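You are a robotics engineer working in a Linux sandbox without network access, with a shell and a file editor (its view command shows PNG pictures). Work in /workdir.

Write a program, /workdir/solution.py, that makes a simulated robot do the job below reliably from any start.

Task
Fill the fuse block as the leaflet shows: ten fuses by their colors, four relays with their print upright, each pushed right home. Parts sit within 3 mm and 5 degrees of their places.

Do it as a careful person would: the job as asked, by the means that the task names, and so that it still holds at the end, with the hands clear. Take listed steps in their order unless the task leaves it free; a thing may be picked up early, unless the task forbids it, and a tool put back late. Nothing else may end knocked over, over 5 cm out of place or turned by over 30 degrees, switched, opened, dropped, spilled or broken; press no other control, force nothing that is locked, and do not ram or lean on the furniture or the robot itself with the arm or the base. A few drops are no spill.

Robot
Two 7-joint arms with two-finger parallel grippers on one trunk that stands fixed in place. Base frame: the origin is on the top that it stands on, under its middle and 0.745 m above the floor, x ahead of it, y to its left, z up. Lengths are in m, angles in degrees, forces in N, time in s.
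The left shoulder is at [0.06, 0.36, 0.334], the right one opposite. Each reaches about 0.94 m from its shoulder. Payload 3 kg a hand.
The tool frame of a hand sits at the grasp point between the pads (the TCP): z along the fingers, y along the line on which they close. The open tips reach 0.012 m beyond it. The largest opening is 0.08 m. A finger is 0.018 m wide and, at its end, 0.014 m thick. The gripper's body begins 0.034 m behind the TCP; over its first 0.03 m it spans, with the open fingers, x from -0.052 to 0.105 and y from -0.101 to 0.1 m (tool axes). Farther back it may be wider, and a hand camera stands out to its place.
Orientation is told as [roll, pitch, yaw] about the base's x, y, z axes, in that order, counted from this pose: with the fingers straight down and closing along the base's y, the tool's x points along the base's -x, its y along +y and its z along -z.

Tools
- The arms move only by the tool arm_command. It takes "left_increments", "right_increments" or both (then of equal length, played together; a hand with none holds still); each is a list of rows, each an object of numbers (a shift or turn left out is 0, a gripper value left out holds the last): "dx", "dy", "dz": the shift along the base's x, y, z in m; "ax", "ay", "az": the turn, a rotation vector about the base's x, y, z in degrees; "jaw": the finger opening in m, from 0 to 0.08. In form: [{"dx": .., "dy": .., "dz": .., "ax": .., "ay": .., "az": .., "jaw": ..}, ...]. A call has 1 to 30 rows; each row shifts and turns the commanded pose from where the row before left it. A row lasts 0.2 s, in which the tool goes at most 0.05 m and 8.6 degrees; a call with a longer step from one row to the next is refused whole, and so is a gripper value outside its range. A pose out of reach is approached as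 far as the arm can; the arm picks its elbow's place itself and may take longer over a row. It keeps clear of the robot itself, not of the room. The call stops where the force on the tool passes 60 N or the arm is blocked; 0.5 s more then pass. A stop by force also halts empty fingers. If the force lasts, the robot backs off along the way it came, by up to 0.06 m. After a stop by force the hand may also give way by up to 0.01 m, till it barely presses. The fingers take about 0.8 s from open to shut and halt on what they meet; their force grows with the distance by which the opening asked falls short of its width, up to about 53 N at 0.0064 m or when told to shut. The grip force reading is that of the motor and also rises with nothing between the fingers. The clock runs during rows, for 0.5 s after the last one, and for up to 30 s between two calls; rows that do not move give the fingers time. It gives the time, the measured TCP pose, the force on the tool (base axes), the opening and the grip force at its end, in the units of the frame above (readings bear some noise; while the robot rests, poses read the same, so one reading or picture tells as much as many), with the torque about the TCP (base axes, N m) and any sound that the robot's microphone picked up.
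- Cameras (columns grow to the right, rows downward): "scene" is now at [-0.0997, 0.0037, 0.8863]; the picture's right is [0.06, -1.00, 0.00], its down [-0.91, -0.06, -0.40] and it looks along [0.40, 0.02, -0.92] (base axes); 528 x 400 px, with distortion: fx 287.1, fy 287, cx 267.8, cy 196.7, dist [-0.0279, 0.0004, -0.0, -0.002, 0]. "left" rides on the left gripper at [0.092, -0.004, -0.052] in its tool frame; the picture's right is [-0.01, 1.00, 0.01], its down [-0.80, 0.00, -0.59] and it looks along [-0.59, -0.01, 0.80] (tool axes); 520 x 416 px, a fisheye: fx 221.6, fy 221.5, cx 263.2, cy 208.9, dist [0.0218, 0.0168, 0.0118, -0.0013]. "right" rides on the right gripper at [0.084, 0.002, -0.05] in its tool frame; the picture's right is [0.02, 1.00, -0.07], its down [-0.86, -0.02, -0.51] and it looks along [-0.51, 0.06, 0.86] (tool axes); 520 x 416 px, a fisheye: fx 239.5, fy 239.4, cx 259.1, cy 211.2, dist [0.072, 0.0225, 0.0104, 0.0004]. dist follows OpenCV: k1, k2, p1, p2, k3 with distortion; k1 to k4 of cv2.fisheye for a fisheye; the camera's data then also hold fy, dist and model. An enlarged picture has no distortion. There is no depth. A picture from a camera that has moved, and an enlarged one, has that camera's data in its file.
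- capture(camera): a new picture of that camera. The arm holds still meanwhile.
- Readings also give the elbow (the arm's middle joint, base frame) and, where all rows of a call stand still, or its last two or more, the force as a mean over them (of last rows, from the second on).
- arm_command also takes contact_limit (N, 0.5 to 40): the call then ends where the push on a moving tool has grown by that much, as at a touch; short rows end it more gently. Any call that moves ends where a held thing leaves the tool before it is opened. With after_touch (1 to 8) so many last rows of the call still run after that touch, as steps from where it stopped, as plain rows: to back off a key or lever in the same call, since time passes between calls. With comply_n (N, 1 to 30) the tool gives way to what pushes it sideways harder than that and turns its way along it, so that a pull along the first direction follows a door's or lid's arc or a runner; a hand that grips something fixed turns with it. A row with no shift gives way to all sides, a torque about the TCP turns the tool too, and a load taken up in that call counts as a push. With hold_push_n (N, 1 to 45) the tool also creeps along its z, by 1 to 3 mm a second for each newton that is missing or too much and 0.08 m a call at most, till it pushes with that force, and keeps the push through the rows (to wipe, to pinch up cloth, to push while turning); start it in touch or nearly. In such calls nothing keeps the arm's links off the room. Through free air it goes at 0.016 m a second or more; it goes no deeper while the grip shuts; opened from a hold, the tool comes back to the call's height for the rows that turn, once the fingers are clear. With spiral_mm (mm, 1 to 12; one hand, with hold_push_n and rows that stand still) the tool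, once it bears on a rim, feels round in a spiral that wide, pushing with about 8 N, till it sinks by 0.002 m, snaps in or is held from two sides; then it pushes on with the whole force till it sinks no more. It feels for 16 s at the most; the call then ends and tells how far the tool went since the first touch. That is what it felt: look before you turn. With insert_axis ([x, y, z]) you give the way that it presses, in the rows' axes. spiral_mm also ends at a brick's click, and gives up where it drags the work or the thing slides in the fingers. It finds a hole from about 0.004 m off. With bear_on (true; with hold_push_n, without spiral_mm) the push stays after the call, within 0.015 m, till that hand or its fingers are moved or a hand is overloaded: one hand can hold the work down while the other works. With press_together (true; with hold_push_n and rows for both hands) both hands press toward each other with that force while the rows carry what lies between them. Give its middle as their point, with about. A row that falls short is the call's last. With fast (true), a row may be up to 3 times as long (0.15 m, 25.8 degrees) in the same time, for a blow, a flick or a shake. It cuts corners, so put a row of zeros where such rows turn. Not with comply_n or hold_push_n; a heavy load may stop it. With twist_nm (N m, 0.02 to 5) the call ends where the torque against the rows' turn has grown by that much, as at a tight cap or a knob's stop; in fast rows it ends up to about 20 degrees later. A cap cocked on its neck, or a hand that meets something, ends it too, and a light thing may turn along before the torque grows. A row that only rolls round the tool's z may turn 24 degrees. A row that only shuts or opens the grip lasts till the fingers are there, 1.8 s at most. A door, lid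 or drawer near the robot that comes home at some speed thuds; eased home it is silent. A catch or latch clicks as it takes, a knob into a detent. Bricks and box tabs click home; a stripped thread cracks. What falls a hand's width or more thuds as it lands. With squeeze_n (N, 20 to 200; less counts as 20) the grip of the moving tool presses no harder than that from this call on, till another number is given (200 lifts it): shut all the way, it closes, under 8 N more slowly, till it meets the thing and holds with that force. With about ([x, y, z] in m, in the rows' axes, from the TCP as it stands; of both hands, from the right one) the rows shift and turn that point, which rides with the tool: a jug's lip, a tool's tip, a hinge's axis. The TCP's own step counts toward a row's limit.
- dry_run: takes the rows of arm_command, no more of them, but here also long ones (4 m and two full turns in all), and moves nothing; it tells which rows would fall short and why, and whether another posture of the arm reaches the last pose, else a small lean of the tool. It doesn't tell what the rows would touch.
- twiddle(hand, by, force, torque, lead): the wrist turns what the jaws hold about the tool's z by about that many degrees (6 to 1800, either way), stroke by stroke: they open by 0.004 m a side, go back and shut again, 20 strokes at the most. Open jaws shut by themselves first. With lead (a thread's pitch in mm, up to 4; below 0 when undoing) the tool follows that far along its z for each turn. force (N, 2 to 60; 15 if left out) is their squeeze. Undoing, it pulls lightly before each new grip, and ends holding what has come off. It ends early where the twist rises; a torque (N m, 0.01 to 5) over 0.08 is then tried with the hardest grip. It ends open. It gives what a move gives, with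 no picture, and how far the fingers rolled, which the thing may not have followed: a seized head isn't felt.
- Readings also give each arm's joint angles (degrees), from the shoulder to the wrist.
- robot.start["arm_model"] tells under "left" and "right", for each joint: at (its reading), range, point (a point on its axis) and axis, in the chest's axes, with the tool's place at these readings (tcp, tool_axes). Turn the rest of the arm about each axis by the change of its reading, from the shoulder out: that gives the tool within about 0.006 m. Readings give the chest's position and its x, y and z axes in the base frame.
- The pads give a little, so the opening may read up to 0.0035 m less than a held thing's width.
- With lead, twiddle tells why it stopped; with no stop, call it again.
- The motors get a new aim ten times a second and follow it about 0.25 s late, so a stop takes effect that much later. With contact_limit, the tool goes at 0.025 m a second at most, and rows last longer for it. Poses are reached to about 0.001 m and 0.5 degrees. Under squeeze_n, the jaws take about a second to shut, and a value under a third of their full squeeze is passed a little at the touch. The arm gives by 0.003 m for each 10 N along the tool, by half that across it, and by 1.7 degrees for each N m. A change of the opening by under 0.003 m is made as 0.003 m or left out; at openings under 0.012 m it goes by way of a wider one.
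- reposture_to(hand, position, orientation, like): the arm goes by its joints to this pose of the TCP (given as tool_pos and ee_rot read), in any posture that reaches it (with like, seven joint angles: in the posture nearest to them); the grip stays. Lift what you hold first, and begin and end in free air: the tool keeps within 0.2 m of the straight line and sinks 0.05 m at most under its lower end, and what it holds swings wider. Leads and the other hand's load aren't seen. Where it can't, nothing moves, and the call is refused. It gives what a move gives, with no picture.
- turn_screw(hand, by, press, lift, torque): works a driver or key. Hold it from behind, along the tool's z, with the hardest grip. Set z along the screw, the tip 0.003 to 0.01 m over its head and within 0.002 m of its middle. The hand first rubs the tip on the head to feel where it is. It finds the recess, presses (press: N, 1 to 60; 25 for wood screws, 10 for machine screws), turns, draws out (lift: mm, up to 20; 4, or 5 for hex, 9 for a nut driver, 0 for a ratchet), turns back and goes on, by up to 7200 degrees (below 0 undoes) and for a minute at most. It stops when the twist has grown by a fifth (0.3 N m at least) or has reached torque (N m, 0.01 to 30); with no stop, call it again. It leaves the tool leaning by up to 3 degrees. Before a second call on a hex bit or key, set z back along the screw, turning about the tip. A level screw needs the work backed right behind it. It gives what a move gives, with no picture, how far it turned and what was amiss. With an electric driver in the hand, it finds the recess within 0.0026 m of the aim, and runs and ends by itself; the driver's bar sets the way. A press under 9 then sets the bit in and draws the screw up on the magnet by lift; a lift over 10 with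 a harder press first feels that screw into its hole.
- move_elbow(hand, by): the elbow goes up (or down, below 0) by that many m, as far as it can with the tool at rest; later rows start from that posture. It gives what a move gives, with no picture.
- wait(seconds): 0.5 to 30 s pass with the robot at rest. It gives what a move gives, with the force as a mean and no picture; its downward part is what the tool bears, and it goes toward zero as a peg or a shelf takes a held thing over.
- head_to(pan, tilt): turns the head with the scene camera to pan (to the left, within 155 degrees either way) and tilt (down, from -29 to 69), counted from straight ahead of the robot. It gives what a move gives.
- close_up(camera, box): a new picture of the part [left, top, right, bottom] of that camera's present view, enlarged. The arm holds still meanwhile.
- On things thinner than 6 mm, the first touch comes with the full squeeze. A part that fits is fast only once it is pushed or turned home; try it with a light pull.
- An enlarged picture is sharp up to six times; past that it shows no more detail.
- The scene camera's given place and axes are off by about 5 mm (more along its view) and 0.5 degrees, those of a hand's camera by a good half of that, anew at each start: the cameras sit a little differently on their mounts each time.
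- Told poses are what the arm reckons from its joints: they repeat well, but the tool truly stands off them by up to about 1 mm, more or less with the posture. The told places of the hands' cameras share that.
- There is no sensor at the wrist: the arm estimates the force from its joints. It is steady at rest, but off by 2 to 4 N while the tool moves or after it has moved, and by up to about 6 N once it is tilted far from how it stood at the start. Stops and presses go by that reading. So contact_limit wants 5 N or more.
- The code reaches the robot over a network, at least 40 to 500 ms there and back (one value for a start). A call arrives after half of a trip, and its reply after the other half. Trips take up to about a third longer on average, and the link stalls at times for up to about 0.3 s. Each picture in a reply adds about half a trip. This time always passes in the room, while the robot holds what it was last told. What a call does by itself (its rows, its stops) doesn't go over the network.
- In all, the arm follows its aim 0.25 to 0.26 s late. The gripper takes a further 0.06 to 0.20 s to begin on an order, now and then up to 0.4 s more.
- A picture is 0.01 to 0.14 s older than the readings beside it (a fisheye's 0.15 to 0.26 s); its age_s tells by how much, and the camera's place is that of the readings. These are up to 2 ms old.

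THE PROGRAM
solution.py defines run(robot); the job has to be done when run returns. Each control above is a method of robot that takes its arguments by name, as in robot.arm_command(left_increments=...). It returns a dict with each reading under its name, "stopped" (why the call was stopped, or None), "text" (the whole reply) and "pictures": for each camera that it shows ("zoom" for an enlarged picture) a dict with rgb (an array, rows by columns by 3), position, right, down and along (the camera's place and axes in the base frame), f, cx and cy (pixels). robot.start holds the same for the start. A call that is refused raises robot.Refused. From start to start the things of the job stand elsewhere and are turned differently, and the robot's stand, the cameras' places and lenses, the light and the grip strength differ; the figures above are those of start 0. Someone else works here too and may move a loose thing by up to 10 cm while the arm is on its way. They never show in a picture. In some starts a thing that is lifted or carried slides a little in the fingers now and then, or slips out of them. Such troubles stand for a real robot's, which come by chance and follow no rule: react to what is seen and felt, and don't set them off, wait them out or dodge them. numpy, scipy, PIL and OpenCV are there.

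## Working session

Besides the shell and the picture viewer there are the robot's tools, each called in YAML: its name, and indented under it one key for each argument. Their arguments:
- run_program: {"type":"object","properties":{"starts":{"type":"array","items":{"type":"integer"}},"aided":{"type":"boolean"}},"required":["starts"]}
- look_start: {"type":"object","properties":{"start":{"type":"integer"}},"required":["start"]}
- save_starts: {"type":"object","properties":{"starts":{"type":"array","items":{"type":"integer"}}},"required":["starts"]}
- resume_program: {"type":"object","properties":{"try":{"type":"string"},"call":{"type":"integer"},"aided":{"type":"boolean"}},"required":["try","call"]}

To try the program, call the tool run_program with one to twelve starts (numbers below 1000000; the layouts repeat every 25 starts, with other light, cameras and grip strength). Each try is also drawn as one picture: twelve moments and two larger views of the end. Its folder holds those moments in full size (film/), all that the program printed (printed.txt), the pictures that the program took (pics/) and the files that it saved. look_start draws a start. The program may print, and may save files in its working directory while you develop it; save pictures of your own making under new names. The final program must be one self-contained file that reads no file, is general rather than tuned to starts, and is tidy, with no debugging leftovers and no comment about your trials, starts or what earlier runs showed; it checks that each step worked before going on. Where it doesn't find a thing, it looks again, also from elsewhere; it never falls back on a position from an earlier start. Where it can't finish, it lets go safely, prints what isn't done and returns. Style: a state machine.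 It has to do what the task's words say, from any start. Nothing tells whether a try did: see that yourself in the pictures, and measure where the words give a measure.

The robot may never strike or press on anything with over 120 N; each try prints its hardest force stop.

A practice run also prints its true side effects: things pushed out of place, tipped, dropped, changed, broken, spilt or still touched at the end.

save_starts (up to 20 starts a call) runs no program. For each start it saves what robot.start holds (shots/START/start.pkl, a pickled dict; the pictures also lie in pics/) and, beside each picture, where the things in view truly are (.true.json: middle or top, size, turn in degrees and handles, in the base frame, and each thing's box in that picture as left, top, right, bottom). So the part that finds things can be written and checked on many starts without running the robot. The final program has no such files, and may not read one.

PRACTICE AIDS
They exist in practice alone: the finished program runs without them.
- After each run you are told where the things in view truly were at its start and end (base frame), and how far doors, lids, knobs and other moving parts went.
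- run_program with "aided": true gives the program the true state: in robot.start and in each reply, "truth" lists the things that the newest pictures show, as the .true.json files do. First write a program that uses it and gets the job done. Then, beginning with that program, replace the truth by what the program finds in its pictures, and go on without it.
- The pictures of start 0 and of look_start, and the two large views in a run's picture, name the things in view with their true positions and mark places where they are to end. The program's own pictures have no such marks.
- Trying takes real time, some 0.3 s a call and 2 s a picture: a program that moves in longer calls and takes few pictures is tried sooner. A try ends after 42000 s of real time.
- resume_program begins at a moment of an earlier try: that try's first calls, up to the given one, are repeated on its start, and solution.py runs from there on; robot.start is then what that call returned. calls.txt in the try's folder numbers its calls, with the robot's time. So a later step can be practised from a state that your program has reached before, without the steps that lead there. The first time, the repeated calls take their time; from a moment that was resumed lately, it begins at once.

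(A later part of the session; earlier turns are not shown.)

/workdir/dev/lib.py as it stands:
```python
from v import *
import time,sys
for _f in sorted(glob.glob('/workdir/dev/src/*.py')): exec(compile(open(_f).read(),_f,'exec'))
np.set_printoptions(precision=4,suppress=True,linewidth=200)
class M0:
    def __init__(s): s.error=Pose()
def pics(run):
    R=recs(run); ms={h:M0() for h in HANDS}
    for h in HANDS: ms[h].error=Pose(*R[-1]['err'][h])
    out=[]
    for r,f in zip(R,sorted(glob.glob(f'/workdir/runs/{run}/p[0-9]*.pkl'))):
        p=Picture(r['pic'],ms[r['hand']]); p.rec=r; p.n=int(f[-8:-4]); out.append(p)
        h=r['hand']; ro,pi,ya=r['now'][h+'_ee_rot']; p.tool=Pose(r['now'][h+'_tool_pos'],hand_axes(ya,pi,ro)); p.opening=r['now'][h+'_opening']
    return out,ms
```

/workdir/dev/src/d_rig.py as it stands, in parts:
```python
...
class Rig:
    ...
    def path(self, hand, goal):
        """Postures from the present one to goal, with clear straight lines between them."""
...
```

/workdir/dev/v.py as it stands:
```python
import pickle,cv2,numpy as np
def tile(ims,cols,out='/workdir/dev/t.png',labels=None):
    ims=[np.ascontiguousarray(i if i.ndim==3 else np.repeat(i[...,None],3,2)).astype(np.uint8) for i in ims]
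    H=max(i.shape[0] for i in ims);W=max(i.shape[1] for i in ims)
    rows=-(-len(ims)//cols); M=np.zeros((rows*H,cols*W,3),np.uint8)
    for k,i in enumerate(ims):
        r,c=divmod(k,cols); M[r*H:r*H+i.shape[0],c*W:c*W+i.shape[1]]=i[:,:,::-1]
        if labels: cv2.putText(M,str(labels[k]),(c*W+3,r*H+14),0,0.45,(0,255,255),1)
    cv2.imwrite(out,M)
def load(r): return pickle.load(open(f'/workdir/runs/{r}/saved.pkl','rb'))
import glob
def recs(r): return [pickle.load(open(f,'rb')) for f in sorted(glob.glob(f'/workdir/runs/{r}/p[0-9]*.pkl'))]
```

run_program:
  starts: [0,1,2,3,4,5,6,7,8,9,10,11]
  aided: true

```text
start 0: the program ran to its end; ended at 180 s after 157 calls; force stops 0; side effects: none; picture: runs/012_start0/film.png
truly, at the start (base frame, m): maxi fuse middle [0.182, 0.205, 0.0], turned 93.0 degrees; maxi fuse middle [0.22, 0.262, 0.0], turned 90.0 degrees; maxi fuse middle [0.142, 0.126, 0.0], turned -161.0 degrees; maxi fuse middle [0.299, 0.153, 0.018], turned 7.0 degrees; maxi fuse middle [0.205, 0.061, 0.0], turned -72.0 degrees; maxi fuse middle [0.283, 0.233, 0.0], turned -81.0 degrees; maxi fuse middle [0.319, 0.286, 0.0], turned 160.0 degrees; maxi fuse middle [0.236, 0.12, 0.018], turned -168.0 degrees; maxi fuse middle [0.347, 0.155, 0.0], turned 96.0 degrees; maxi fuse middle [0.351, 0.116, 0.0], turned 168.0 degrees; cube relay middle [0.274, -0.216, 0.009], turned 150.0 degrees; cube relay middle [0.27, -0.334, 0.021], turned 81.0 degrees; cube relay middle [0.463, -0.249, 0.009], turned -156.0 degrees; cube relay middle [0.385, -0.251, 0.009], turned 160.0 degrees; leaflet middle [0.535, 0.082, 0.132], turned -95.0 degrees; outlet nut middle [0.364, 0.338, 0.001], turned -105.0 degrees
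truly, at the end (base frame, m): maxi fuse middle [0.182, 0.205, 0.0], turned 93.0 degrees; maxi fuse middle [0.22, 0.262, 0.0], turned 90.0 degrees; maxi fuse middle [0.142, 0.126, 0.0], turned -161.0 degrees; maxi fuse middle [0.299, 0.153, 0.018], turned 7.0 degrees; maxi fuse middle [0.205, 0.061, 0.0], turned -72.0 degrees; maxi fuse middle [0.283, 0.233, 0.0], turned -81.0 degrees; maxi fuse middle [0.319, 0.286, 0.0], turned 160.0 degrees; maxi fuse middle [0.236, 0.12, 0.018], turned -168.0 degrees; maxi fuse middle [0.347, 0.155, 0.0], turned 96.0 degrees; maxi fuse middle [0.351, 0.116, 0.0], turned 168.0 degrees; cube relay middle [0.274, -0.216, 0.009], turned 150.0 degrees; cube relay middle [0.27, -0.334, 0.021], turned 81.0 degrees; cube relay middle [0.463, -0.249, 0.009], turned -156.0 degrees; cube relay middle [0.385, -0.251, 0.009], turned 160.0 degrees; water outlet middle [0.343, 0.592, 0.02], turned -60.0 degrees; leaflet middle [0.534, 0.584, 0.132], turned -83.0 degrees

start 1: the program ran to its end; ended at 195 s after 157 calls; force stops 0; side effects: none; picture: runs/012_start1/film.png
truly, at the start (base frame, m): maxi fuse middle [0.222, -0.238, -0.006], turned -30.0 degrees; maxi fuse middle [0.289, -0.11, -0.006], turned 177.0 degrees; maxi fuse middle [0.364, -0.291, 0.012], turned 173.0 degrees; maxi fuse middle [0.367, -0.267, 0.012], turned -7.0 degrees; maxi fuse middle [0.302, -0.283, 0.012], turned 173.0 degrees; maxi fuse middle [0.501, -0.221, -0.006], turned -169.0 degrees; maxi fuse middle [0.509, -0.123, -0.006], turned -142.0 degrees; maxi fuse middle [0.444, -0.18, -0.006], turned 124.0 degrees; maxi fuse middle [0.308, -0.236, 0.012], turned 172.0 degrees; maxi fuse middle [0.305, -0.26, 0.012], turned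 -2.0 degrees; cube relay middle [0.225, -0.524, 0.004], turned 3.0 degrees; cube relay middle [0.22, -0.688, 0.004], turned -168.0 degrees; cube relay middle [0.305, -0.626, 0.004], turned -127.0 degrees; cube relay middle [0.398, -0.752, 0.004], turned -23.0 degrees; outlet nut middle [0.51, -0.035, -0.004], turned -59.0 degrees; leaflet middle [0.616, 0.189, 0.122], turned -84.0 degrees
truly, at the end (base frame, m): maxi fuse middle [0.222, -0.238, -0.006], turned -30.0 degrees; maxi fuse middle [0.289, -0.11, -0.006], turned 177.0 degrees; maxi fuse middle [0.364, -0.291, 0.012], turned 173.0 degrees; maxi fuse middle [0.367, -0.267, 0.012], turned -7.0 degrees; maxi fuse middle [0.302, -0.283, 0.012], turned 173.0 degrees; maxi fuse middle [0.501, -0.221, -0.006], turned -169.0 degrees; maxi fuse middle [0.509, -0.123, -0.006], turned -142.0 degrees; maxi fuse middle [0.444, -0.18, -0.006], turned 124.0 degrees; maxi fuse middle [0.308, -0.236, 0.012], turned 172.0 degrees; maxi fuse middle [0.305, -0.26, 0.012], turned -2.0 degrees; cube relay middle [0.225, -0.524, 0.004], turned 3.0 degrees; cube relay middle [0.22, -0.688, 0.004], turned -168.0 degrees; cube relay middle [0.305, -0.626, 0.004], turned -127.0 degrees; cube relay middle [0.398, -0.752, 0.004], turned -23.0 degrees; relay holder middle [0.402, -0.674, -0.001], turned -64.0 degrees; leaflet middle [0.615, -0.532, 0.122], turned -99.0 degrees

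start 2: the program ran to its end; ended at 216 s after 161 calls; force stops 0; side effects: none; picture: runs/012_start2/film.png
truly, at the start (base frame, m): maxi fuse middle [0.287, -0.148, -0.004], turned 98.0 degrees; maxi fuse middle [0.116, -0.196, -0.004], turned 150.0 degrees; maxi fuse middle [0.185, -0.287, -0.004], turned 69.0 degrees; maxi fuse middle [0.226, -0.227, -0.004], turned 12.0 degrees; maxi fuse middle [0.183, -0.416, -0.004], turned -26.0 degrees; maxi fuse middle [0.343, -0.203, -0.004], turned 28.0 degrees; maxi fuse middle [0.365, -0.326, 0.013], turned -179.0 degrees; maxi fuse middle [0.364, -0.279, 0.013], turned 1.0 degrees; maxi fuse middle [0.364, -0.303, 0.013], turned 1.0 degrees; maxi fuse middle [0.365, -0.35, 0.013], turned -179.0 degrees; cube relay middle [0.204, -0.62, 0.005], turned 18.0 degrees; cube relay middle [0.125, -0.672, 0.005], turned -45.0 degrees; cube relay middle [0.198, -0.565, 0.005], turned -86.0 degrees; cube relay middle [0.366, -0.788, 0.016], turned -176.0 degrees; leaflet middle [0.64, 0.117, 0.127], turned -91.0 degrees; outlet nut middle [0.48, 0.017, -0.003], turned -58.0 degrees
truly, at the end (base frame, m): maxi fuse middle [0.287, -0.148, -0.004], turned 98.0 degrees; maxi fuse middle [0.116, -0.196, -0.004], turned 150.0 degrees; maxi fuse middle [0.185, -0.287, -0.004], turned 69.0 degrees; maxi fuse middle [0.226, -0.227, -0.004], turned 12.0 degrees; maxi fuse middle [0.183, -0.416, -0.004], turned -26.0 degrees; maxi fuse middle [0.343, -0.203, -0.004], turned 28.0 degrees; maxi fuse middle [0.365, -0.326, 0.013], turned -179.0 degrees; maxi fuse middle [0.364, -0.279, 0.013], turned 1.0 degrees; maxi fuse middle [0.364, -0.303, 0.013], turned 1.0 degrees; maxi fuse middle [0.365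, -0.35, 0.013], turned -179.0 degrees; cube relay middle [0.204, -0.62, 0.005], turned 18.0 degrees; cube relay middle [0.125, -0.672, 0.005], turned -45.0 degrees; cube relay middle [0.198, -0.565, 0.005], turned -86.0 degrees; cube relay middle [0.366, -0.788, 0.016], turned -176.0 degrees; relay holder middle [0.343, -0.757, 0.0], turned -101.0 degrees; leaflet middle [0.559, -0.463, 0.127], turned -92.0 degrees

start 3: the program ran to its end; ended at 233 s after 160 calls; force stops 0; side effects: none; picture: runs/012_start3/film.png
truly, at the start (base frame, m): maxi fuse middle [0.108, -0.004, -0.005], turned -68.0 degrees; maxi fuse middle [0.177, 0.133, -0.005], turned 96.0 degrees; maxi fuse middle [0.201, -0.058, -0.005], turned -122.0 degrees; maxi fuse middle [0.195, 0.056, -0.005], turned -8.0 degrees; maxi fuse middle [0.26, 0.008, -0.005], turned 126.0 degrees; maxi fuse middle [0.42, 0.043, -0.005], turned -27.0 degrees; maxi fuse middle [0.34, 0.101, 0.013], turned -1.0 degrees; maxi fuse middle [0.34, 0.077, 0.013], turned 179.0 degrees; maxi fuse middle [0.34, 0.125, 0.013], turned -4.0 degrees; maxi fuse middle [0.36, 0.007, -0.005], turned 176.0 degrees; cube relay middle [0.18, -0.232, 0.005], turned 77.0 degrees; cube relay middle [0.185, -0.319, 0.005], turned -101.0 degrees; cube relay middle [0.432, -0.284, 0.005], turned 111.0 degrees; cube relay middle [0.395, -0.395, 0.005], turned -67.0 degrees; leaflet middle [0.614, -0.086, 0.127], turned -83.0 degrees; relay holder middle [0.311, -0.331, 0.0], turned -49.0 degrees
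truly, at the end (base frame, m): maxi fuse middle [0.108, -0.004, -0.005], turned -68.0 degrees; maxi fuse middle [0.177, 0.133, -0.005], turned 96.0 degrees; maxi fuse middle [0.201, -0.058, -0.005], turned -122.0 degrees; maxi fuse middle [0.195, 0.056, -0.005], turned -8.0 degrees; maxi fuse middle [0.26, 0.008, -0.005], turned 126.0 degrees; maxi fuse middle [0.42, 0.043, -0.005], turned -27.0 degrees; maxi fuse middle [0.34, 0.101, 0.013], turned -1.0 degrees; maxi fuse middle [0.34, 0.077, 0.013], turned 179.0 degrees; maxi fuse middle [0.34, 0.125, 0.013], turned -4.0 degrees; maxi fuse middle [0.36, 0.007, -0.005], turned 176.0 degrees; cube relay middle [0.18, -0.232, 0.005], turned 77.0 degrees; cube relay middle [0.185, -0.319, 0.005], turned -101.0 degrees; cube relay middle [0.432, -0.284, 0.005], turned 111.0 degrees; cube relay middle [0.395, -0.395, 0.005], turned -67.0 degrees; scrap dish middle [0.318, 0.712, 0.006], turned -96.0 degrees; water outlet middle [0.449, 0.504, 0.015], turned -50.0 degrees

start 4: the program ran to its end; ended at 203 s after 162 calls; force stops 0; side effects: none; picture: runs/012_start4/film.png
truly, at the start (base frame, m): maxi fuse middle [0.166, 0.147, -0.004], turned -129.0 degrees; maxi fuse middle [0.11, 0.088, -0.004], turned -166.0 degrees; maxi fuse middle [0.079, 0.075, -0.004], turned -177.0 degrees; maxi fuse middle [0.322, 0.113, 0.015], turned -169.0 degrees; maxi fuse middle [0.145, -0.059, -0.004], turned 7.0 degrees; maxi fuse middle [0.38, 0.23, -0.004], turned 116.0 degrees; maxi fuse middle [0.4, 0.203, -0.004], turned -78.0 degrees; maxi fuse middle [0.433, 0.153, -0.004], turned -179.0 degrees; maxi fuse middle [0.256, 0.1, 0.015], turned -169.0 degrees; maxi fuse middle [0.327,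 0.088, 0.015], turned 6.0 degrees; cube relay middle [0.181, -0.218, 0.006], turned 125.0 degrees; cube relay middle [0.226, -0.341, 0.018], turned -3.0 degrees; cube relay middle [0.347, -0.254, 0.006], turned -130.0 degrees; cube relay middle [0.381, -0.352, 0.006], turned -54.0 degrees; leaflet middle [0.514, -0.088, 0.121], turned -85.0 degrees; leaflet middle [0.567, 0.557, 0.121], turned -86.0 degrees
truly, at the end (base frame, m): maxi fuse middle [0.166, 0.147, -0.004], turned -129.0 degrees; maxi fuse middle [0.11, 0.088, -0.004], turned -166.0 degrees; maxi fuse middle [0.079, 0.075, -0.004], turned -177.0 degrees; maxi fuse middle [0.322, 0.113, 0.015], turned -169.0 degrees; maxi fuse middle [0.145, -0.059, -0.004], turned 7.0 degrees; maxi fuse middle [0.38, 0.23, -0.004], turned 116.0 degrees; maxi fuse middle [0.4, 0.203, -0.004], turned -78.0 degrees; maxi fuse middle [0.433, 0.153, -0.004], turned -179.0 degrees; maxi fuse middle [0.256, 0.1, 0.015], turned -169.0 degrees; maxi fuse middle [0.327, 0.088, 0.015], turned 6.0 degrees; cube relay middle [0.181, -0.218, 0.006], turned 125.0 degrees; cube relay middle [0.226, -0.341, 0.018], turned -3.0 degrees; cube relay middle [0.347, -0.254, 0.006], turned -130.0 degrees; cube relay middle [0.381, -0.352, 0.006], turned -54.0 degrees; water outlet middle [0.37, 0.516, 0.016], turned -133.0 degrees; carrier gasket middle [0.347, 0.678, -0.004], turned -34.0 degrees

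start 5: the program ran to its end; ended at 222 s after 154 calls; force stops 0; side effects: none; picture: runs/012_start5/film.png
truly, at the start (base frame, m): maxi fuse middle [0.155, 0.138, 0.02], turned -143.0 degrees; maxi fuse middle [0.324, 0.181, 0.002], turned -107.0 degrees; maxi fuse middle [0.179, 0.097, 0.02], turned -148.0 degrees; maxi fuse middle [0.36, 0.105, 0.002], turned -33.0 degrees; maxi fuse middle [0.168, 0.035, 0.002], turned 22.0 degrees; maxi fuse middle [0.391, 0.318, 0.002], turned -60.0 degrees; maxi fuse middle [0.496, 0.217, 0.002], turned 60.0 degrees; maxi fuse middle [0.232, 0.13, 0.02], turned 37.0 degrees; maxi fuse middle [0.382, 0.221, 0.002], turned -88.0 degrees; maxi fuse middle [0.388, 0.174, 0.002], turned -78.0 degrees; cube relay middle [0.267, -0.251, 0.011], turned -69.0 degrees; cube relay middle [0.193, -0.245, 0.011], turned 126.0 degrees; cube relay middle [0.445, -0.275, 0.011], turned 79.0 degrees; cube relay middle [0.379, -0.284, 0.022], turned -5.0 degrees; leaflet middle [0.597, -0.08, 0.14], turned -89.0 degrees; outlet nut middle [0.438, 0.341, 0.004], turned -120.0 degrees
truly, at the end (base frame, m): maxi fuse middle [0.155, 0.138, 0.02], turned -143.0 degrees; maxi fuse middle [0.324, 0.181, 0.002], turned -107.0 degrees; maxi fuse middle [0.179, 0.097, 0.02], turned -148.0 degrees; maxi fuse middle [0.36, 0.105, 0.002], turned -33.0 degrees; maxi fuse middle [0.168, 0.035, 0.002], turned 22.0 degrees; maxi fuse middle [0.391, 0.318, 0.002], turned -60.0 degrees; maxi fuse middle [0.496, 0.217, 0.002], turned 60.0 degrees; maxi fuse middle [0.232, 0.13, 0.02], turned 37.0 degrees; maxi fuse middle [0.382, 0.221, 0.002], turned -88.0 degrees; maxi fuse middle [0.388, 0.174, 0.002], turned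 -78.0 degrees; cube relay middle [0.267, -0.251, 0.011], turned -69.0 degrees; cube relay middle [0.193, -0.245, 0.011], turned 126.0 degrees; cube relay middle [0.445, -0.275, 0.011], turned 79.0 degrees; cube relay middle [0.379, -0.284, 0.022], turned -5.0 degrees; water outlet middle [0.398, 0.625, 0.022], turned -75.0 degrees; leaflet middle [0.589, 0.598, 0.14], turned -85.0 degrees

start 6: the program ran to its end; ended at 230 s after 160 calls; force stops 0; side effects: none; picture: runs/012_start6/film.png
truly, at the start (base frame, m): maxi fuse middle [0.088, 0.141, -0.004], turned 3.0 degrees; maxi fuse middle [0.165, 0.229, -0.004], turned 178.0 degrees; maxi fuse middle [0.298, 0.175, 0.013], turned -168.0 degrees; maxi fuse middle [0.128, 0.04, -0.004], turned 48.0 degrees; maxi fuse middle [0.067, 0.05, -0.004], turned -86.0 degrees; maxi fuse middle [0.234, 0.168, 0.013], turned 7.0 degrees; maxi fuse middle [0.26, 0.269, -0.004], turned -13.0 degrees; maxi fuse middle [0.292, 0.224, 0.013], turned 7.0 degrees; maxi fuse middle [0.301, 0.151, 0.013], turned -168.0 degrees; maxi fuse middle [0.322, 0.096, -0.004], turned 13.0 degrees; cube relay middle [0.235, -0.237, 0.005], turned -119.0 degrees; cube relay middle [0.158, -0.227, 0.005], turned -49.0 degrees; cube relay middle [0.404, -0.212, 0.016], turned 62.0 degrees; cube relay middle [0.268, -0.303, 0.005], turned 166.0 degrees; leaflet middle [0.562, -0.025, 0.134], turned -73.0 degrees; leaflet middle [0.536, 0.606, 0.134], turned -83.0 degrees
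truly, at the end (base frame, m): maxi fuse middle [0.088, 0.141, -0.004], turned 3.0 degrees; maxi fuse middle [0.165, 0.229, -0.004], turned 178.0 degrees; maxi fuse middle [0.298, 0.175, 0.013], turned -168.0 degrees; maxi fuse middle [0.128, 0.04, -0.004], turned 48.0 degrees; maxi fuse middle [0.234, 0.168, 0.013], turned 7.0 degrees; maxi fuse middle [0.26, 0.269, -0.004], turned -13.0 degrees; maxi fuse middle [0.292, 0.224, 0.013], turned 7.0 degrees; maxi fuse middle [0.301, 0.151, 0.013], turned -168.0 degrees; maxi fuse middle [0.322, 0.096, -0.004], turned 13.0 degrees; cube relay middle [0.235, -0.237, 0.005], turned -119.0 degrees; cube relay middle [0.158, -0.227, 0.005], turned -49.0 degrees; cube relay middle [0.404, -0.212, 0.016], turned 62.0 degrees; cube relay middle [0.268, -0.303, 0.005], turned 166.0 degrees; water outlet middle [0.333, 0.625, 0.016], turned -67.0 degrees; leaflet middle [0.536, 0.606, 0.134], turned -83.0 degrees; rusty thermostat middle [0.273, 0.443, 0.024], turned -90.0 degrees

start 7: the program ran to its end; ended at 184 s after 154 calls; force stops 0; side effects: none; picture: runs/012_start7/film.png
truly, at the start (base frame, m): maxi fuse middle [0.344, 0.237, 0.004], turned -61.0 degrees; maxi fuse middle [0.239, 0.212, 0.004], turned -97.0 degrees; maxi fuse middle [0.121, -0.008, 0.004], turned -7.0 degrees; maxi fuse middle [0.232, 0.135, 0.004], turned 82.0 degrees; maxi fuse middle [0.291, 0.04, 0.021], turned 179.0 degrees; maxi fuse middle [0.414, 0.196, 0.004], turned 131.0 degrees; maxi fuse middle [0.355, 0.086, 0.021], turned -1.0 degrees; maxi fuse middle [0.354, 0.039, 0.021], turned -176.0 degrees; maxi fuse middle [0.354, 0.063, 0.021], turned 179.0 degrees; maxi fuse middle [0.355, 0.11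, 0.021], turned 179.0 degrees; cube relay middle [0.176, -0.15, 0.013], turned 14.0 degrees; cube relay middle [0.22, -0.383, 0.024], turned 54.0 degrees; cube relay middle [0.438, -0.251, 0.013], turned 133.0 degrees; cube relay middle [0.303, -0.278, 0.013], turned 77.0 degrees; leaflet middle [0.588, -0.07, 0.127], turned -94.0 degrees; rusty thermostat middle [0.412, 0.32, 0.032], turned -121.0 degrees
truly, at the end (base frame, m): maxi fuse middle [0.344, 0.237, 0.004], turned -61.0 degrees; maxi fuse middle [0.239, 0.212, 0.004], turned -97.0 degrees; maxi fuse middle [0.121, -0.008, 0.004], turned -7.0 degrees; maxi fuse middle [0.232, 0.135, 0.004], turned 82.0 degrees; maxi fuse middle [0.291, 0.04, 0.021], turned 179.0 degrees; maxi fuse middle [0.414, 0.196, 0.004], turned 131.0 degrees; maxi fuse middle [0.355, 0.086, 0.021], turned -1.0 degrees; maxi fuse middle [0.354, 0.039, 0.021], turned -176.0 degrees; maxi fuse middle [0.354, 0.063, 0.021], turned 179.0 degrees; maxi fuse middle [0.355, 0.11, 0.021], turned 179.0 degrees; cube relay middle [0.176, -0.15, 0.013], turned 14.0 degrees; cube relay middle [0.22, -0.383, 0.024], turned 54.0 degrees; cube relay middle [0.438, -0.251, 0.013], turned 133.0 degrees; cube relay middle [0.303, -0.278, 0.013], turned 77.0 degrees; scrap dish middle [0.358, 0.713, 0.015], turned -131.0 degrees; carrier gasket middle [0.468, 0.635, 0.003], turned -129.0 degrees

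start 8: the program ran to its end; ended at 188 s after 157 calls; force stops 0; side effects: none; picture: runs/012_start8/film.png
truly, at the start (base frame, m): maxi fuse middle [0.168, 0.188, 0.001], turned 104.0 degrees; maxi fuse middle [0.289, 0.14, 0.018], turned -175.0 degrees; maxi fuse middle [0.207, 0.036, 0.001], turned 134.0 degrees; maxi fuse middle [0.17, 0.111, 0.001], turned 171.0 degrees; maxi fuse middle [0.253, -0.097, 0.001], turned 87.0 degrees; maxi fuse middle [0.491, 0.271, 0.001], turned -71.0 degrees; maxi fuse middle [0.425, 0.116, 0.001], turned 139.0 degrees; maxi fuse middle [0.357, 0.076, 0.018], turned 5.0 degrees; maxi fuse middle [0.355, 0.1, 0.018], turned -175.0 degrees; maxi fuse middle [0.352, 0.123, 0.018], turned 6.0 degrees; cube relay middle [0.239, -0.322, 0.01], turned -146.0 degrees; cube relay middle [0.327, -0.339, 0.021], turned 159.0 degrees; cube relay middle [0.476, -0.262, 0.01], turned -147.0 degrees; cube relay middle [0.505, -0.31, 0.01], turned 1.0 degrees; leaflet middle [0.642, -0.045, 0.14], turned -89.0 degrees; outlet nut middle [0.412, 0.399, 0.003], turned -82.0 degrees
truly, at the end (base frame, m): maxi fuse middle [0.168, 0.188, 0.001], turned 104.0 degrees; maxi fuse middle [0.289, 0.14, 0.018], turned -175.0 degrees; maxi fuse middle [0.207, 0.036, 0.001], turned 134.0 degrees; maxi fuse middle [0.17, 0.111, 0.001], turned 171.0 degrees; maxi fuse middle [0.253, -0.097, 0.001], turned 87.0 degrees; maxi fuse middle [0.491, 0.271, 0.001], turned -71.0 degrees; maxi fuse middle [0.425, 0.116, 0.001], turned 139.0 degrees; maxi fuse middle [0.357, 0.076, 0.018], turned 5.0 degrees; maxi fuse middle [0.355, 0.1, 0.018], turned -175.0 degrees; maxi fuse middle [0.352, 0.123, 0.018], turned 6.0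 degrees; cube relay middle [0.239, -0.322, 0.01], turned -146.0 degrees; cube relay middle [0.327, -0.339, 0.021], turned 159.0 degrees; cube relay middle [0.476, -0.262, 0.01], turned -147.0 degrees; cube relay middle [0.505, -0.31, 0.01], turned 1.0 degrees; water outlet middle [0.401, 0.559, 0.022], turned -63.0 degrees; scrap dish middle [0.213, 0.723, 0.013], turned -133.0 degrees

start 9: the program ran to its end; ended at 238 s after 162 calls; force stops 0; side effects: none; picture: runs/012_start9/film.png
truly, at the start (base frame, m): maxi fuse middle [0.258, 0.23, -0.002], turned -131.0 degrees; maxi fuse middle [0.271, 0.146, 0.016], turned -172.0 degrees; maxi fuse middle [0.337, 0.155, 0.016], turned -172.0 degrees; maxi fuse middle [0.337, 0.044, -0.002], turned -10.0 degrees; maxi fuse middle [0.282, 0.07, 0.016], turned -172.0 degrees; maxi fuse middle [0.506, 0.112, -0.002], turned 130.0 degrees; maxi fuse middle [0.274, 0.121, 0.016], turned -172.0 degrees; maxi fuse middle [0.427, 0.158, -0.002], turned -117.0 degrees; maxi fuse middle [0.413, 0.069, -0.002], turned 93.0 degrees; maxi fuse middle [0.453, -0.011, -0.002], turned 112.0 degrees; cube relay middle [0.112, -0.199, 0.007], turned -81.0 degrees; cube relay middle [0.185, -0.306, 0.007], turned 95.0 degrees; cube relay middle [0.468, -0.244, 0.007], turned 167.0 degrees; cube relay middle [0.429, -0.333, 0.007], turned 135.0 degrees; leaflet middle [0.611, -0.178, 0.122], turned -92.0 degrees; rusty thermostat middle [0.388, 0.321, 0.026], turned -143.0 degrees
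truly, at the end (base frame, m): maxi fuse middle [0.258, 0.23, -0.002], turned -131.0 degrees; maxi fuse middle [0.271, 0.146, 0.016], turned -172.0 degrees; maxi fuse middle [0.337, 0.155, 0.016], turned -172.0 degrees; maxi fuse middle [0.337, 0.044, -0.002], turned -10.0 degrees; maxi fuse middle [0.282, 0.07, 0.016], turned -172.0 degrees; maxi fuse middle [0.506, 0.112, -0.002], turned 130.0 degrees; maxi fuse middle [0.274, 0.121, 0.016], turned -172.0 degrees; maxi fuse middle [0.427, 0.158, -0.002], turned -117.0 degrees; maxi fuse middle [0.413, 0.069, -0.002], turned 93.0 degrees; maxi fuse middle [0.453, -0.011, -0.002], turned 112.0 degrees; cube relay middle [0.112, -0.199, 0.007], turned -81.0 degrees; cube relay middle [0.185, -0.306, 0.007], turned 95.0 degrees; cube relay middle [0.468, -0.244, 0.007], turned 167.0 degrees; cube relay middle [0.429, -0.333, 0.007], turned 135.0 degrees; scrap dish middle [0.32, 0.74, 0.008], turned -127.0 degrees; water outlet middle [0.468, 0.488, 0.017], turned -133.0 degrees

start 10: the program ran to its end; ended at 198 s after 158 calls; force stops 0; side effects: none; picture: runs/012_start10/film.png
truly, at the start (base frame, m): maxi fuse middle [0.233, 0.224, -0.005], turned 148.0 degrees; maxi fuse middle [0.308, 0.143, 0.012], turned 177.0 degrees; maxi fuse middle [0.309, 0.119, 0.012], turned -3.0 degrees; maxi fuse middle [0.307, 0.166, 0.012], turned 3.0 degrees; maxi fuse middle [0.272, -0.036, -0.005], turned 158.0 degrees; maxi fuse middle [0.458, 0.231, -0.005], turned -3.0 degrees; maxi fuse middle [0.434, 0.179, -0.005], turned -5.0 degrees; maxi fuse middle [0.454, 0.121, -0.005], turned -9.0 degrees; maxi fuse middle [0.465, 0.055, -0.005], turned -113.0 degrees; maxi fuse middle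 [0.369, 0.062, -0.005], turned 70.0 degrees; cube relay middle [0.193, -0.188, 0.015], turned 100.0 degrees; cube relay middle [0.246, -0.323, 0.004], turned 113.0 degrees; cube relay middle [0.377, -0.308, 0.004], turned 43.0 degrees; cube relay middle [0.433, -0.353, 0.004], turned -101.0 degrees; leaflet middle [0.623, -0.028, 0.122], turned -84.0 degrees; outlet nut middle [0.517, 0.287, -0.003], turned -144.0 degrees
truly, at the end (base frame, m): maxi fuse middle [0.233, 0.224, -0.005], turned 148.0 degrees; maxi fuse middle [0.308, 0.143, 0.012], turned 177.0 degrees; maxi fuse middle [0.309, 0.119, 0.012], turned -3.0 degrees; maxi fuse middle [0.307, 0.166, 0.012], turned 3.0 degrees; maxi fuse middle [0.272, -0.036, -0.005], turned 158.0 degrees; maxi fuse middle [0.458, 0.231, -0.005], turned -3.0 degrees; maxi fuse middle [0.434, 0.179, -0.005], turned -5.0 degrees; maxi fuse middle [0.454, 0.121, -0.005], turned -9.0 degrees; maxi fuse middle [0.465, 0.055, -0.005], turned -113.0 degrees; maxi fuse middle [0.369, 0.062, -0.005], turned 70.0 degrees; cube relay middle [0.193, -0.188, 0.015], turned 100.0 degrees; cube relay middle [0.246, -0.323, 0.004], turned 113.0 degrees; cube relay middle [0.377, -0.308, 0.004], turned 43.0 degrees; cube relay middle [0.433, -0.353, 0.004], turned -101.0 degrees; water outlet middle [0.471, 0.58, 0.015], turned -63.0 degrees; scrap dish middle [0.321, 0.772, 0.006], turned -117.0 degrees

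start 11: the program ran to its end; ended at 233 s after 156 calls; force stops 0; side effects: none; picture: runs/012_start11/film.png
truly, at the start (base frame, m): maxi fuse middle [0.303, 0.098, 0.013], turned 167.0 degrees; maxi fuse middle [0.249, 0.14, 0.013], turned 163.0 degrees; maxi fuse middle [0.256, 0.163, 0.013], turned 163.0 degrees; maxi fuse middle [0.425, -0.12, -0.004], turned -132.0 degrees; maxi fuse middle [0.253, 0.005, -0.004], turned 45.0 degrees; maxi fuse middle [0.536, 0.023, -0.004], turned -39.0 degrees; maxi fuse middle [0.475, -0.018, -0.004], turned 137.0 degrees; maxi fuse middle [0.242, 0.116, 0.013], turned 163.0 degrees; maxi fuse middle [0.397, 0.044, -0.004], turned -172.0 degrees; maxi fuse middle [0.411, -0.042, -0.004], turned -134.0 degrees; cube relay middle [0.136, -0.203, 0.005], turned 156.0 degrees; cube relay middle [0.173, -0.303, 0.005], turned -112.0 degrees; cube relay middle [0.414, -0.362, 0.005], turned 63.0 degrees; cube relay middle [0.388, -0.44, 0.005], turned 161.0 degrees; leaflet middle [0.567, -0.283, 0.128], turned -98.0 degrees; relay holder middle [0.265, -0.368, 0.0], turned -97.0 degrees
truly, at the end (base frame, m): maxi fuse middle [0.303, 0.098, 0.013], turned 167.0 degrees; maxi fuse middle [0.249, 0.14, 0.013], turned 163.0 degrees; maxi fuse middle [0.256, 0.163, 0.013], turned 163.0 degrees; maxi fuse middle [0.425, -0.12, -0.004], turned -132.0 degrees; maxi fuse middle [0.253, 0.005, -0.004], turned 45.0 degrees; maxi fuse middle [0.536, 0.023, -0.004], turned -39.0 degrees; maxi fuse middle [0.475, -0.018, -0.004], turned 137.0 degrees; maxi fuse middle [0.242, 0.116, 0.013], turned 163.0 degrees; maxi fuse middle [0.397, 0.044, -0.004], turned -172.0 degrees; maxi fuse middle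 [0.411, -0.042, -0.004], turned -134.0 degrees; cube relay middle [0.136, -0.203, 0.005], turned 156.0 degrees; cube relay middle [0.173, -0.303, 0.005], turned -112.0 degrees; cube relay middle [0.414, -0.362, 0.005], turned 63.0 degrees; cube relay middle [0.388, -0.44, 0.005], turned 161.0 degrees; scrap dish middle [0.357, 0.64, 0.006], turned -51.0 degrees; carrier gasket middle [0.51, 0.684, -0.005], turned -50.0 degrees
```

```bash
cd /workdir; for s in 0 1 2 3 4 5 6 7 8 9 10 11; do f=runs/012_start$s/log.txt; echo "== $s $(grep SHEETS $f | sed 's/np.float64//g' | cut -c7-200) $(grep BLOCK $f | cut -c1-10,24-30) | $(grep SLOTS $f | cut -c7- | tr '\n' ' ') | $(grep CAL $f | tail -1 | sed 's/array//g' | cut -c1-200) $(grep -c TROUBLE $f)"; done; cat runs/012*/log.txt | grep "TROUBLE\|REFUSED" | cut -c1-200 | sort | uniq -c;  cat runs/012*/log.txt | grep -o "dq [0-9]*" | sort -k2 -n | uniq -c | tail -12
```

```text
== 0  [([0.432, 0.091, -0.005], (0.87)), ([0.434, 0.573, -0.005], (0.75))] BLOCK 0.538 36 | 36 36 36 35 36 36 36 36  | CAL [ 0.27446382 -0.07138648  0.03372603] 1.0405768301514002 0.00021162889689586224 [(([ 0.0024,  0.0006, -0.0021]), ([ 0.08, -0.32,  0.01])), (([-0.0049,  0.0007, -0.0046]), ([ 0.05,  0.15, -0.2 ]))] 1
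== 1  [([0.524, -0.508, -0.005], (0.97)), ([0.517, 0.179, -0.005], (0.91))] BLOCK 0.691 36 | 36 36 36 35 36 36 36  | CAL [ 0.35250858 -0.46351873  0.02841902] 0.9466390222331448 0.00013377562914175417 [(([ 0.0016,  0.0005, -0.0009]), ([-0.49, -0.39,  0.04])), (([-0.0011,  0.0002, -0.0003]), ([ 0.13, -0.47,  0.02]))] 1
== 2  [([0.462, -0.455, -0.005], (0.85)), ([0.536, 0.116, -0.005], (0.79))] BLOCK 0.687 36 | 35 36 36 36 35  | CAL [ 0.29464532 -0.49638569  0.03082183] 0.9492698174839611 8.254757833841559e-05 [(([-0.0022, -0.0011,  0.0029]), ([ 0.16, -0.11,  0.15])), (([ 0.0009,  0.0023, -0.0018]), ([ 0.02,  0.14, -0.12]))] 3
== 3  [([0.51, -0.095, -0.005], (0.82)), ([0.536, 0.488, -0.005], (0.75))] BLOCK 0.682 36 | 36 36 36 36 36 36 36 36  | CAL [ 0.29582176 -0.12735398  0.02955348] 0.9780537491490863 0.0001445481291055879 [(([-0.0019, -0.0003, -0.0005]), ([-0.1 , -0.02, -0.03])), (([-0.0005,  0.0001, -0.0022]), ([-0.03, -0.24, -0.01]))] 2
== 4  [([0.48, 0.547, -0.005], (0.95)), ([0.426, -0.095, -0.005], (0.94))] BLOCK 0.435 0 | 0 0 0 0 0 0 0 0  | CAL [ 0.53087634 -0.50492182  0.035     ] 1.0175 0.0 [(([0., 0., 0.]), ([0., 0., 0.])), (([0., 0., 0.]), ([0., 0., 0.]))] 2
== 5  [([0.497, -0.088, -0.005], (0.96)), ([0.492, 0.589, -0.005], (0.93))] BLOCK 0.669 36 | 36 36 36 36 35 36 36 36  | CAL [ 0.30983929 -0.05032268  0.0358237 ] 1.0428693198198602 0.0001391875976252415 [(([ 0.0015, -0.0005, -0.0201]), ([0.16, 0.14, 0.29])), (([ 0.001 , -0.0016, -0.0263]), ([-0.08,  0.23, -0.05]))] 2
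== 6  [([0.425, 0.601, -0.005], (0.83)), ([0.461, -0.054, -0.005], (0.7))] BLOCK 0.529 36 | 35 36 36 36 34 34 34 34  | CAL [ 0.27470246 -0.04873551  0.0308157 ] 0.9930062898936793 0.00010174731225958069 [(([0.0002, 0.0013, 0.0043]), ([-0.07, -0.19,  0.19])), (([ 0.0025,  0.0016, -0.0097]), ([ 0.06,  0.04, -0.23]))] 1
== 7  [([0.587, 0.479, -0.005], (0.89)), ([0.499, -0.064, -0.005], (0.84))] BLOCK 0.598 36 | 36 36 36 35 36 36 36 36  | CAL [ 0.29572055 -0.12074785  0.03750102] 0.9686497067050024 0.00019621802036597958 [(([ 0.0031,  0.0001, -0.0059]), ([ 0.19, -0.13,  0.02])), (([-0.0007, -0.0011, -0.0003]), ([-0.17, -0.43,  0.11]))] 2
== 8  [([0.485, 0.545, -0.005], (0.93)), ([0.542, -0.048, -0.005], (0.9))] BLOCK 0.624 36 | 36 36 36 36 36 36 36 36  | CAL [ 0.32694604 -0.09768315  0.03386551] 0.926384888381327 0.00025460627831856995 [(([0.0024, 0.0006, 0.0004]), ([ 0.01, -0.08,  0.1 ])), (([-0.0015,  0.0006,  0.0019]), ([ 0.1 ,  0.08, -0.3 ]))] 2
== 9  [([0.56, 0.504, -0.005], (0.91)), ([0.518, -0.172, -0.005], (0.85))] BLOCK 0.527 36 | 36 36 36 35 36 35 35 36  | CAL [ 0.28482472 -0.10008091  0.03399365] 1.0043062127392357 9.100232966982907e-05 [(([ 0.0028, -0.0021,  0.0047]), ([-0.13,  0.21,  0.11])), (([-0.0049,  0.0016, -0.0017]), ([ 0.04,  0.14, -0.02]))] 1
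== 10  [([0.572, 0.532, -0.005], (0.91)), ([0.522, -0.04, -0.005], (0.86))] BLOCK 0.655 36 | 36 36 36 36 36 36 36 36  | CAL [ 0.32770602 -0.07528797  0.02834682] 0.9415887543143969 0.00021645503114475745 [(([ 0.0001, -0.0009,  0.0005]), ([-0.01,  0.41, -0.06])), (([-0.    ,  0.0007, -0.0028]), ([ 0.08, -0.24,  0.13]))] 0
== 11  [([0.462, -0.269, -0.005], (0.92)), ([0.553, 0.446, -0.005], (0.92))] BLOCK 0.645 36 | 36 36 36 36 35 36 36 36  | CAL [ 0.26691709 -0.14645236  0.0303902 ] 0.9937099081151226 0.00013152938765240802 [(([0.0004, 0.0011, 0.0033]), ([-0.08, -0.18,  0.03])), (([-0.0003,  0.0004, -0.0035]), ([-0.08, -0.04, -0.01]))] 1
      1    REFUSED reposture_to reposture_to was refused: it found no way there; nothing moved {'position': [0.058, 0.067, 0.116], 'orientation': [-39.926, 19.134, 36.055], 'like': [42.797, 40.299, 54.253, 11
      1    REFUSED reposture_to reposture_to was refused: it found no way there; nothing moved {'position': [0.066, 0.088, 0.162], 'orientation': [-0.199, 3.856, -92.853], 'like': [147.224, -69.987, -75.537, 
      1    REFUSED reposture_to reposture_to was refused: it found no way there; nothing moved {'position': [0.112, 0.168, 0.123], 'orientation': [28.505, 13.538, -63.411], 'like': [154.688, -64.72, -81.44, 1
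      1    REFUSED reposture_to reposture_to was refused: it found no way there; nothing moved {'position': [0.116, 0.132, 0.151], 'orientation': [14.545, 5.315, -52.295], 'like': [144.458, -81.55, -78.284, 1
      1    REFUSED reposture_to reposture_to was refused: it found no way there; nothing moved {'position': [0.121, 0.135, 0.125], 'orientation': [12.209, 5.713, -50.296], 'like': [141.56, -88.648, -86.609, 1
      1    REFUSED reposture_to reposture_to was refused: it found no way there; nothing moved {'position': [0.143, 0.122, 0.129], 'orientation': [17.366, 3.64, -49.435], 'like': [137.84, -48.703, -73.674, 16
      1    REFUSED reposture_to reposture_to was refused: it found no way there; nothing moved {'position': [0.203, 0.179, 0.131], 'orientation': [16.88, 7.711, -34.448], 'like': [122.649, -76.283, -81.866, 1
      1    REFUSED reposture_to reposture_to was refused: it found no way there; nothing moved {'position': [0.216, 0.2, 0.117], 'orientation': [17.259, 11.57, -20.869], 'like': [113.595, -53.436, -79.537, 16
      1    REFUSED reposture_to reposture_to was refused: it found no way there; nothing moved {'position': [0.224, -0.288, 0.134], 'orientation': [-3.417, 29.622, 24.733], 'like': [88.407, -70.841, -83.218, 
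      1    REFUSED reposture_to reposture_to was refused: it found no way there; nothing moved {'position': [0.274, -0.292, 0.143], 'orientation': [21.931, 5.657, 38.637], 'like': [64.628, -88.787, -89.986, 1
      1    REFUSED reposture_to reposture_to was refused: it found no way there; nothing moved {'position': [0.294, -0.265, 0.142], 'orientation': [14.028, 3.596, 43.005], 'like': [75.33, -80.594, -86.508, 16
      1    REFUSED reposture_to reposture_to was refused: it found no way there; nothing moved {'position': [0.294, -0.382, 0.202], 'orientation': [-8.301, -7.356, -69.17], 'like': [68.363, 45.681, 3.845, 71.
      1    REFUSED reposture_to reposture_to was refused: it found no way there; nothing moved {'position': [0.302, -0.43, 0.282], 'orientation': [14.454, 32.382, -170.892], 'like': [60.879, 53.305, 33.313, 5
      1    REFUSED reposture_to reposture_to was refused: it found no way there; nothing moved {'position': [0.302, -0.447, 0.16], 'orientation': [-28.308, 26.123, 28.077], 'like': [65.272, 54.156, 10.587, 72
      1    REFUSED reposture_to reposture_to was refused: it found no way there; nothing moved {'position': [0.319, -0.384, 0.156], 'orientation': [13.64, 2.7, 15.824], 'like': [48.267, -78.086, -82.526, 169.
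      1    REFUSED reposture_to reposture_to was refused: it found no way there; nothing moved {'position': [0.335, -0.398, 0.186], 'orientation': [23.456, 9.106, -135.198], 'like': [74.34, 48.604, -2.336, 72
     16 TROUBLE reposture_to was refused: it found no way there; nothing moved
      2 TROUBLE the right arm has no clear way
     13 dq 7
     11 dq 8
     10 dq 9
      2 dq 10
      4 dq 11
      2 dq 12
      4 dq 13
      2 dq 14
      1 dq 18
      1 dq 21
      1 dq 22
      1 dq 24
```

```bash
cd /workdir; grep -B1 "REFUSED" runs/012*/log.txt | grep REFUSED | sed 's/.*start\([0-9]*\).*position/\1/' | cut -c1-200; echo; cat runs/012*/log.txt | grep "dq \(1[1-9]\|2[0-9]\)" | cut -c1-200;  cat runs/012*/log.txt | grep "repos" | sed 's/.*\] \[\(.*\)\] dq.*/\1/' | python3 -c "
import sys,numpy as np
q=np.array([[float(x) for x in l.split(',')] for l in sys.stdin if l[0] in '-0123456789']);print(q.min(0),q.max(0)); print(np.bincount(q[:,3].astype(int))[160:])"; python3 -c "
import sys; sys.path.insert(0,'dev')
from lib import *
P,ms=pics('012_start4')
tile([p.rgb for p in P[:4]],4)
"
```

```text
0': [0.294, -0.265, 0.142], 'orientation': [14.028, 3.596, 43.005], 'like': [75.33, -80.594, -86.508, 169.716, -70.301, 79.685, 19.977]}
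1': [0.335, -0.398, 0.186], 'orientation': [23.456, 9.106, -135.198], 'like': [74.34, 48.604, -2.336, 72.01, -23.934, 44.643, -49.081]}
11': [0.224, -0.288, 0.134], 'orientation': [-3.417, 29.622, 24.733], 'like': [88.407, -70.841, -83.218, 169.171, -58.835, 94.043, 48.981]}
2': [0.302, -0.447, 0.16], 'orientation': [-28.308, 26.123, 28.077], 'like': [65.272, 54.156, 10.587, 72.932, 27.755, 23.04, 81.012]}
2': [0.294, -0.382, 0.202], 'orientation': [-8.301, -7.356, -69.17], 'like': [68.363, 45.681, 3.845, 71.511, 6.476, 55.472, -2.18]}
2': [0.302, -0.43, 0.282], 'orientation': [14.454, 32.382, -170.892], 'like': [60.879, 53.305, 33.313, 57.365, -63.152, 68.679, -74.438]}
3': [0.058, 0.067, 0.116], 'orientation': [-39.926, 19.134, 36.055], 'like': [42.797, 40.299, 54.253, 116.758, -32.295, 88.973, 75.948]}
3': [0.143, 0.122, 0.129], 'orientation': [17.366, 3.64, -49.435], 'like': [137.84, -48.703, -73.674, 169.426, -66.446, 70.121, 75.467]}
4': [0.121, 0.135, 0.125], 'orientation': [12.209, 5.713, -50.296], 'like': [141.56, -88.648, -86.609, 171.0, -82.45, 102.058, 82.122]}
5': [0.274, -0.292, 0.143], 'orientation': [21.931, 5.657, 38.637], 'like': [64.628, -88.787, -89.986, 170.634, -67.192, 87.79, 17.05]}
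5': [0.116, 0.132, 0.151], 'orientation': [14.545, 5.315, -52.295], 'like': [144.458, -81.55, -78.284, 170.17, -73.786, 98.772, 81.866]}
6': [0.066, 0.088, 0.162], 'orientation': [-0.199, 3.856, -92.853], 'like': [147.224, -69.987, -75.537, 169.418, -69.221, 75.603, 42.908]}
7': [0.203, 0.179, 0.131], 'orientation': [16.88, 7.711, -34.448], 'like': [122.649, -76.283, -81.866, 169.897, -75.822, 96.042, 76.622]}
8': [0.319, -0.384, 0.156], 'orientation': [13.64, 2.7, 15.824], 'like': [48.267, -78.086, -82.526, 169.116, -66.396, 77.503, 19.032]}
8': [0.112, 0.168, 0.123], 'orientation': [28.505, 13.538, -63.411], 'like': [154.688, -64.72, -81.44, 169.976, -69.815, 97.129, 75.934]}
9': [0.216, 0.2, 0.117], 'orientation': [17.259, 11.57, -20.869], 'like': [113.595, -53.436, -79.537, 169.706, -64.119, 75.206, 75.237]}

   #105 121.4 repos l [0.1623, 0.0882, 0.1226] [1.1, 36.6, -70.1] 0.08 [-0.1, -1.4, 3.7] [57, 2, 12, 150, -1, 63, 1] dq 12 
   #124 143.4 repos l [0.3234, 0.218, 0.1226] [0.6, 36.6, -29.4] 0.08 [0.1, -2.3, 1.9] [39, 3, -10, 149, 0, 63, 0] dq 11 
   #126 145.1 repos l [0.3486, 0.2881, 0.1592] [-28.0, 28.2, -45.9] 0.08 [1.3, -2.1, 1.9] [28, -1, -19, 148, 7, 71, -34] dq 18 
   #132 152.5 repos l [0.3692, 0.3546, 0.1599] [-27.6, 28.3, -32.1] 0.08 [0.9, -1.0, 1.8] [20, 0, -23, 146, 8, 72, -33] dq 22 
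   #146 198.8 repos r [0.264, -0.5603, 0.1249] [-34.4, 17.6, -78.3] 0.08 [0.8, -2.3, -1.5] [-53, 0, 16, 153, -16, 62, 49] dq 12 
   #72 106.6 repos r [0.1536, -0.0189, 0.1229] [16.6, 6.5, 92.2] 0.08 [-0.6, 1.4, 0.4] [58, -1, 12, 155, 21, 40, -38] dq 14 
   #131 168.8 repos l [0.3985, 0.2806, 0.1247] [-29.1, 9.4, -33.7] 0.08 [-0.2, 0.7, 1.4] [22, 2, -17, 150, 27, 53, -47] dq 13 
   #43 67.6 repos l [0.3246, -0.057, 0.1798] [-3.3, 8.5, 53.7] 0.0801 [0.6, 0.3, 1.2] [49, 3, 7, 142, 13, 29, 99] dq 11 
   #70 101.7 repos r [0.2631, -0.1711, 0.1244] [-30.0, 21.8, 10.2] 0.0801 [1.6, 1.2, -0.3] [31, 0, 17, 154, -12, 61, 42] dq 14 
   #103 152.6 repos l [0.2033, 0.0563, 0.1477] [-1.0, 33.8, -60.9] 0.0801 [1.1, 3.3, 0.0] [52, 3, 10, 143, 2, 66, 1] dq 11 
   #44 68.6 repos l [0.2993, -0.0275, 0.18] [-0.7, 7.3, -84.4] 0.08 [0.6, -0.1, 0.6] [48, 1, 11, 140, -4, 45, -22] dq 11 
   #46 72.0 repos l [0.2954, -0.0501, 0.1807] [-1.1, 17.4, -154.4] 0.08 [0.9, 1.4, -0.5] [49, 2, 14, 140, -27, 41, -68] dq 13 
   #48 76.7 repos l [0.333, -0.0484, 0.3739] [-1.6, 21.0, -4.3] 0.08 [0.3, -0.3, -1.1] [40, -3, 9, 115, 16, 82, 41] dq 13 
   #97 134.5 repos l [0.1619, 0.1159, 0.1138] [-35.0, 18.9, -103.7] 0.08 [-1.3, -1.6, 0.7] [39, 1, 20, 155, 14, 61, -49] dq 24 
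   #135 195.3 repos l [0.3202, 0.3186, 0.1143] [-35.1, 19.2, -45.4] 0.08 [-0.2, -2.0, 0.2] [25, 1, -24, 155, 15, 61, -50] dq 21 
   #155 224.5 repos l [0.281, 0.0729, 0.1286] [17.7, 6.7, -38.6] 0.08 [1.5, -0.1, 1.3] [41, -1, 15, 154, -21, 41, 35] dq 13 
[-136.  -82.  -72.   53.  -98.   10. -149.] [149.  63.  95. 171.  71. 104. 100.]
[14 10 11 10 18 13  6  7 13 23 22  9]
```

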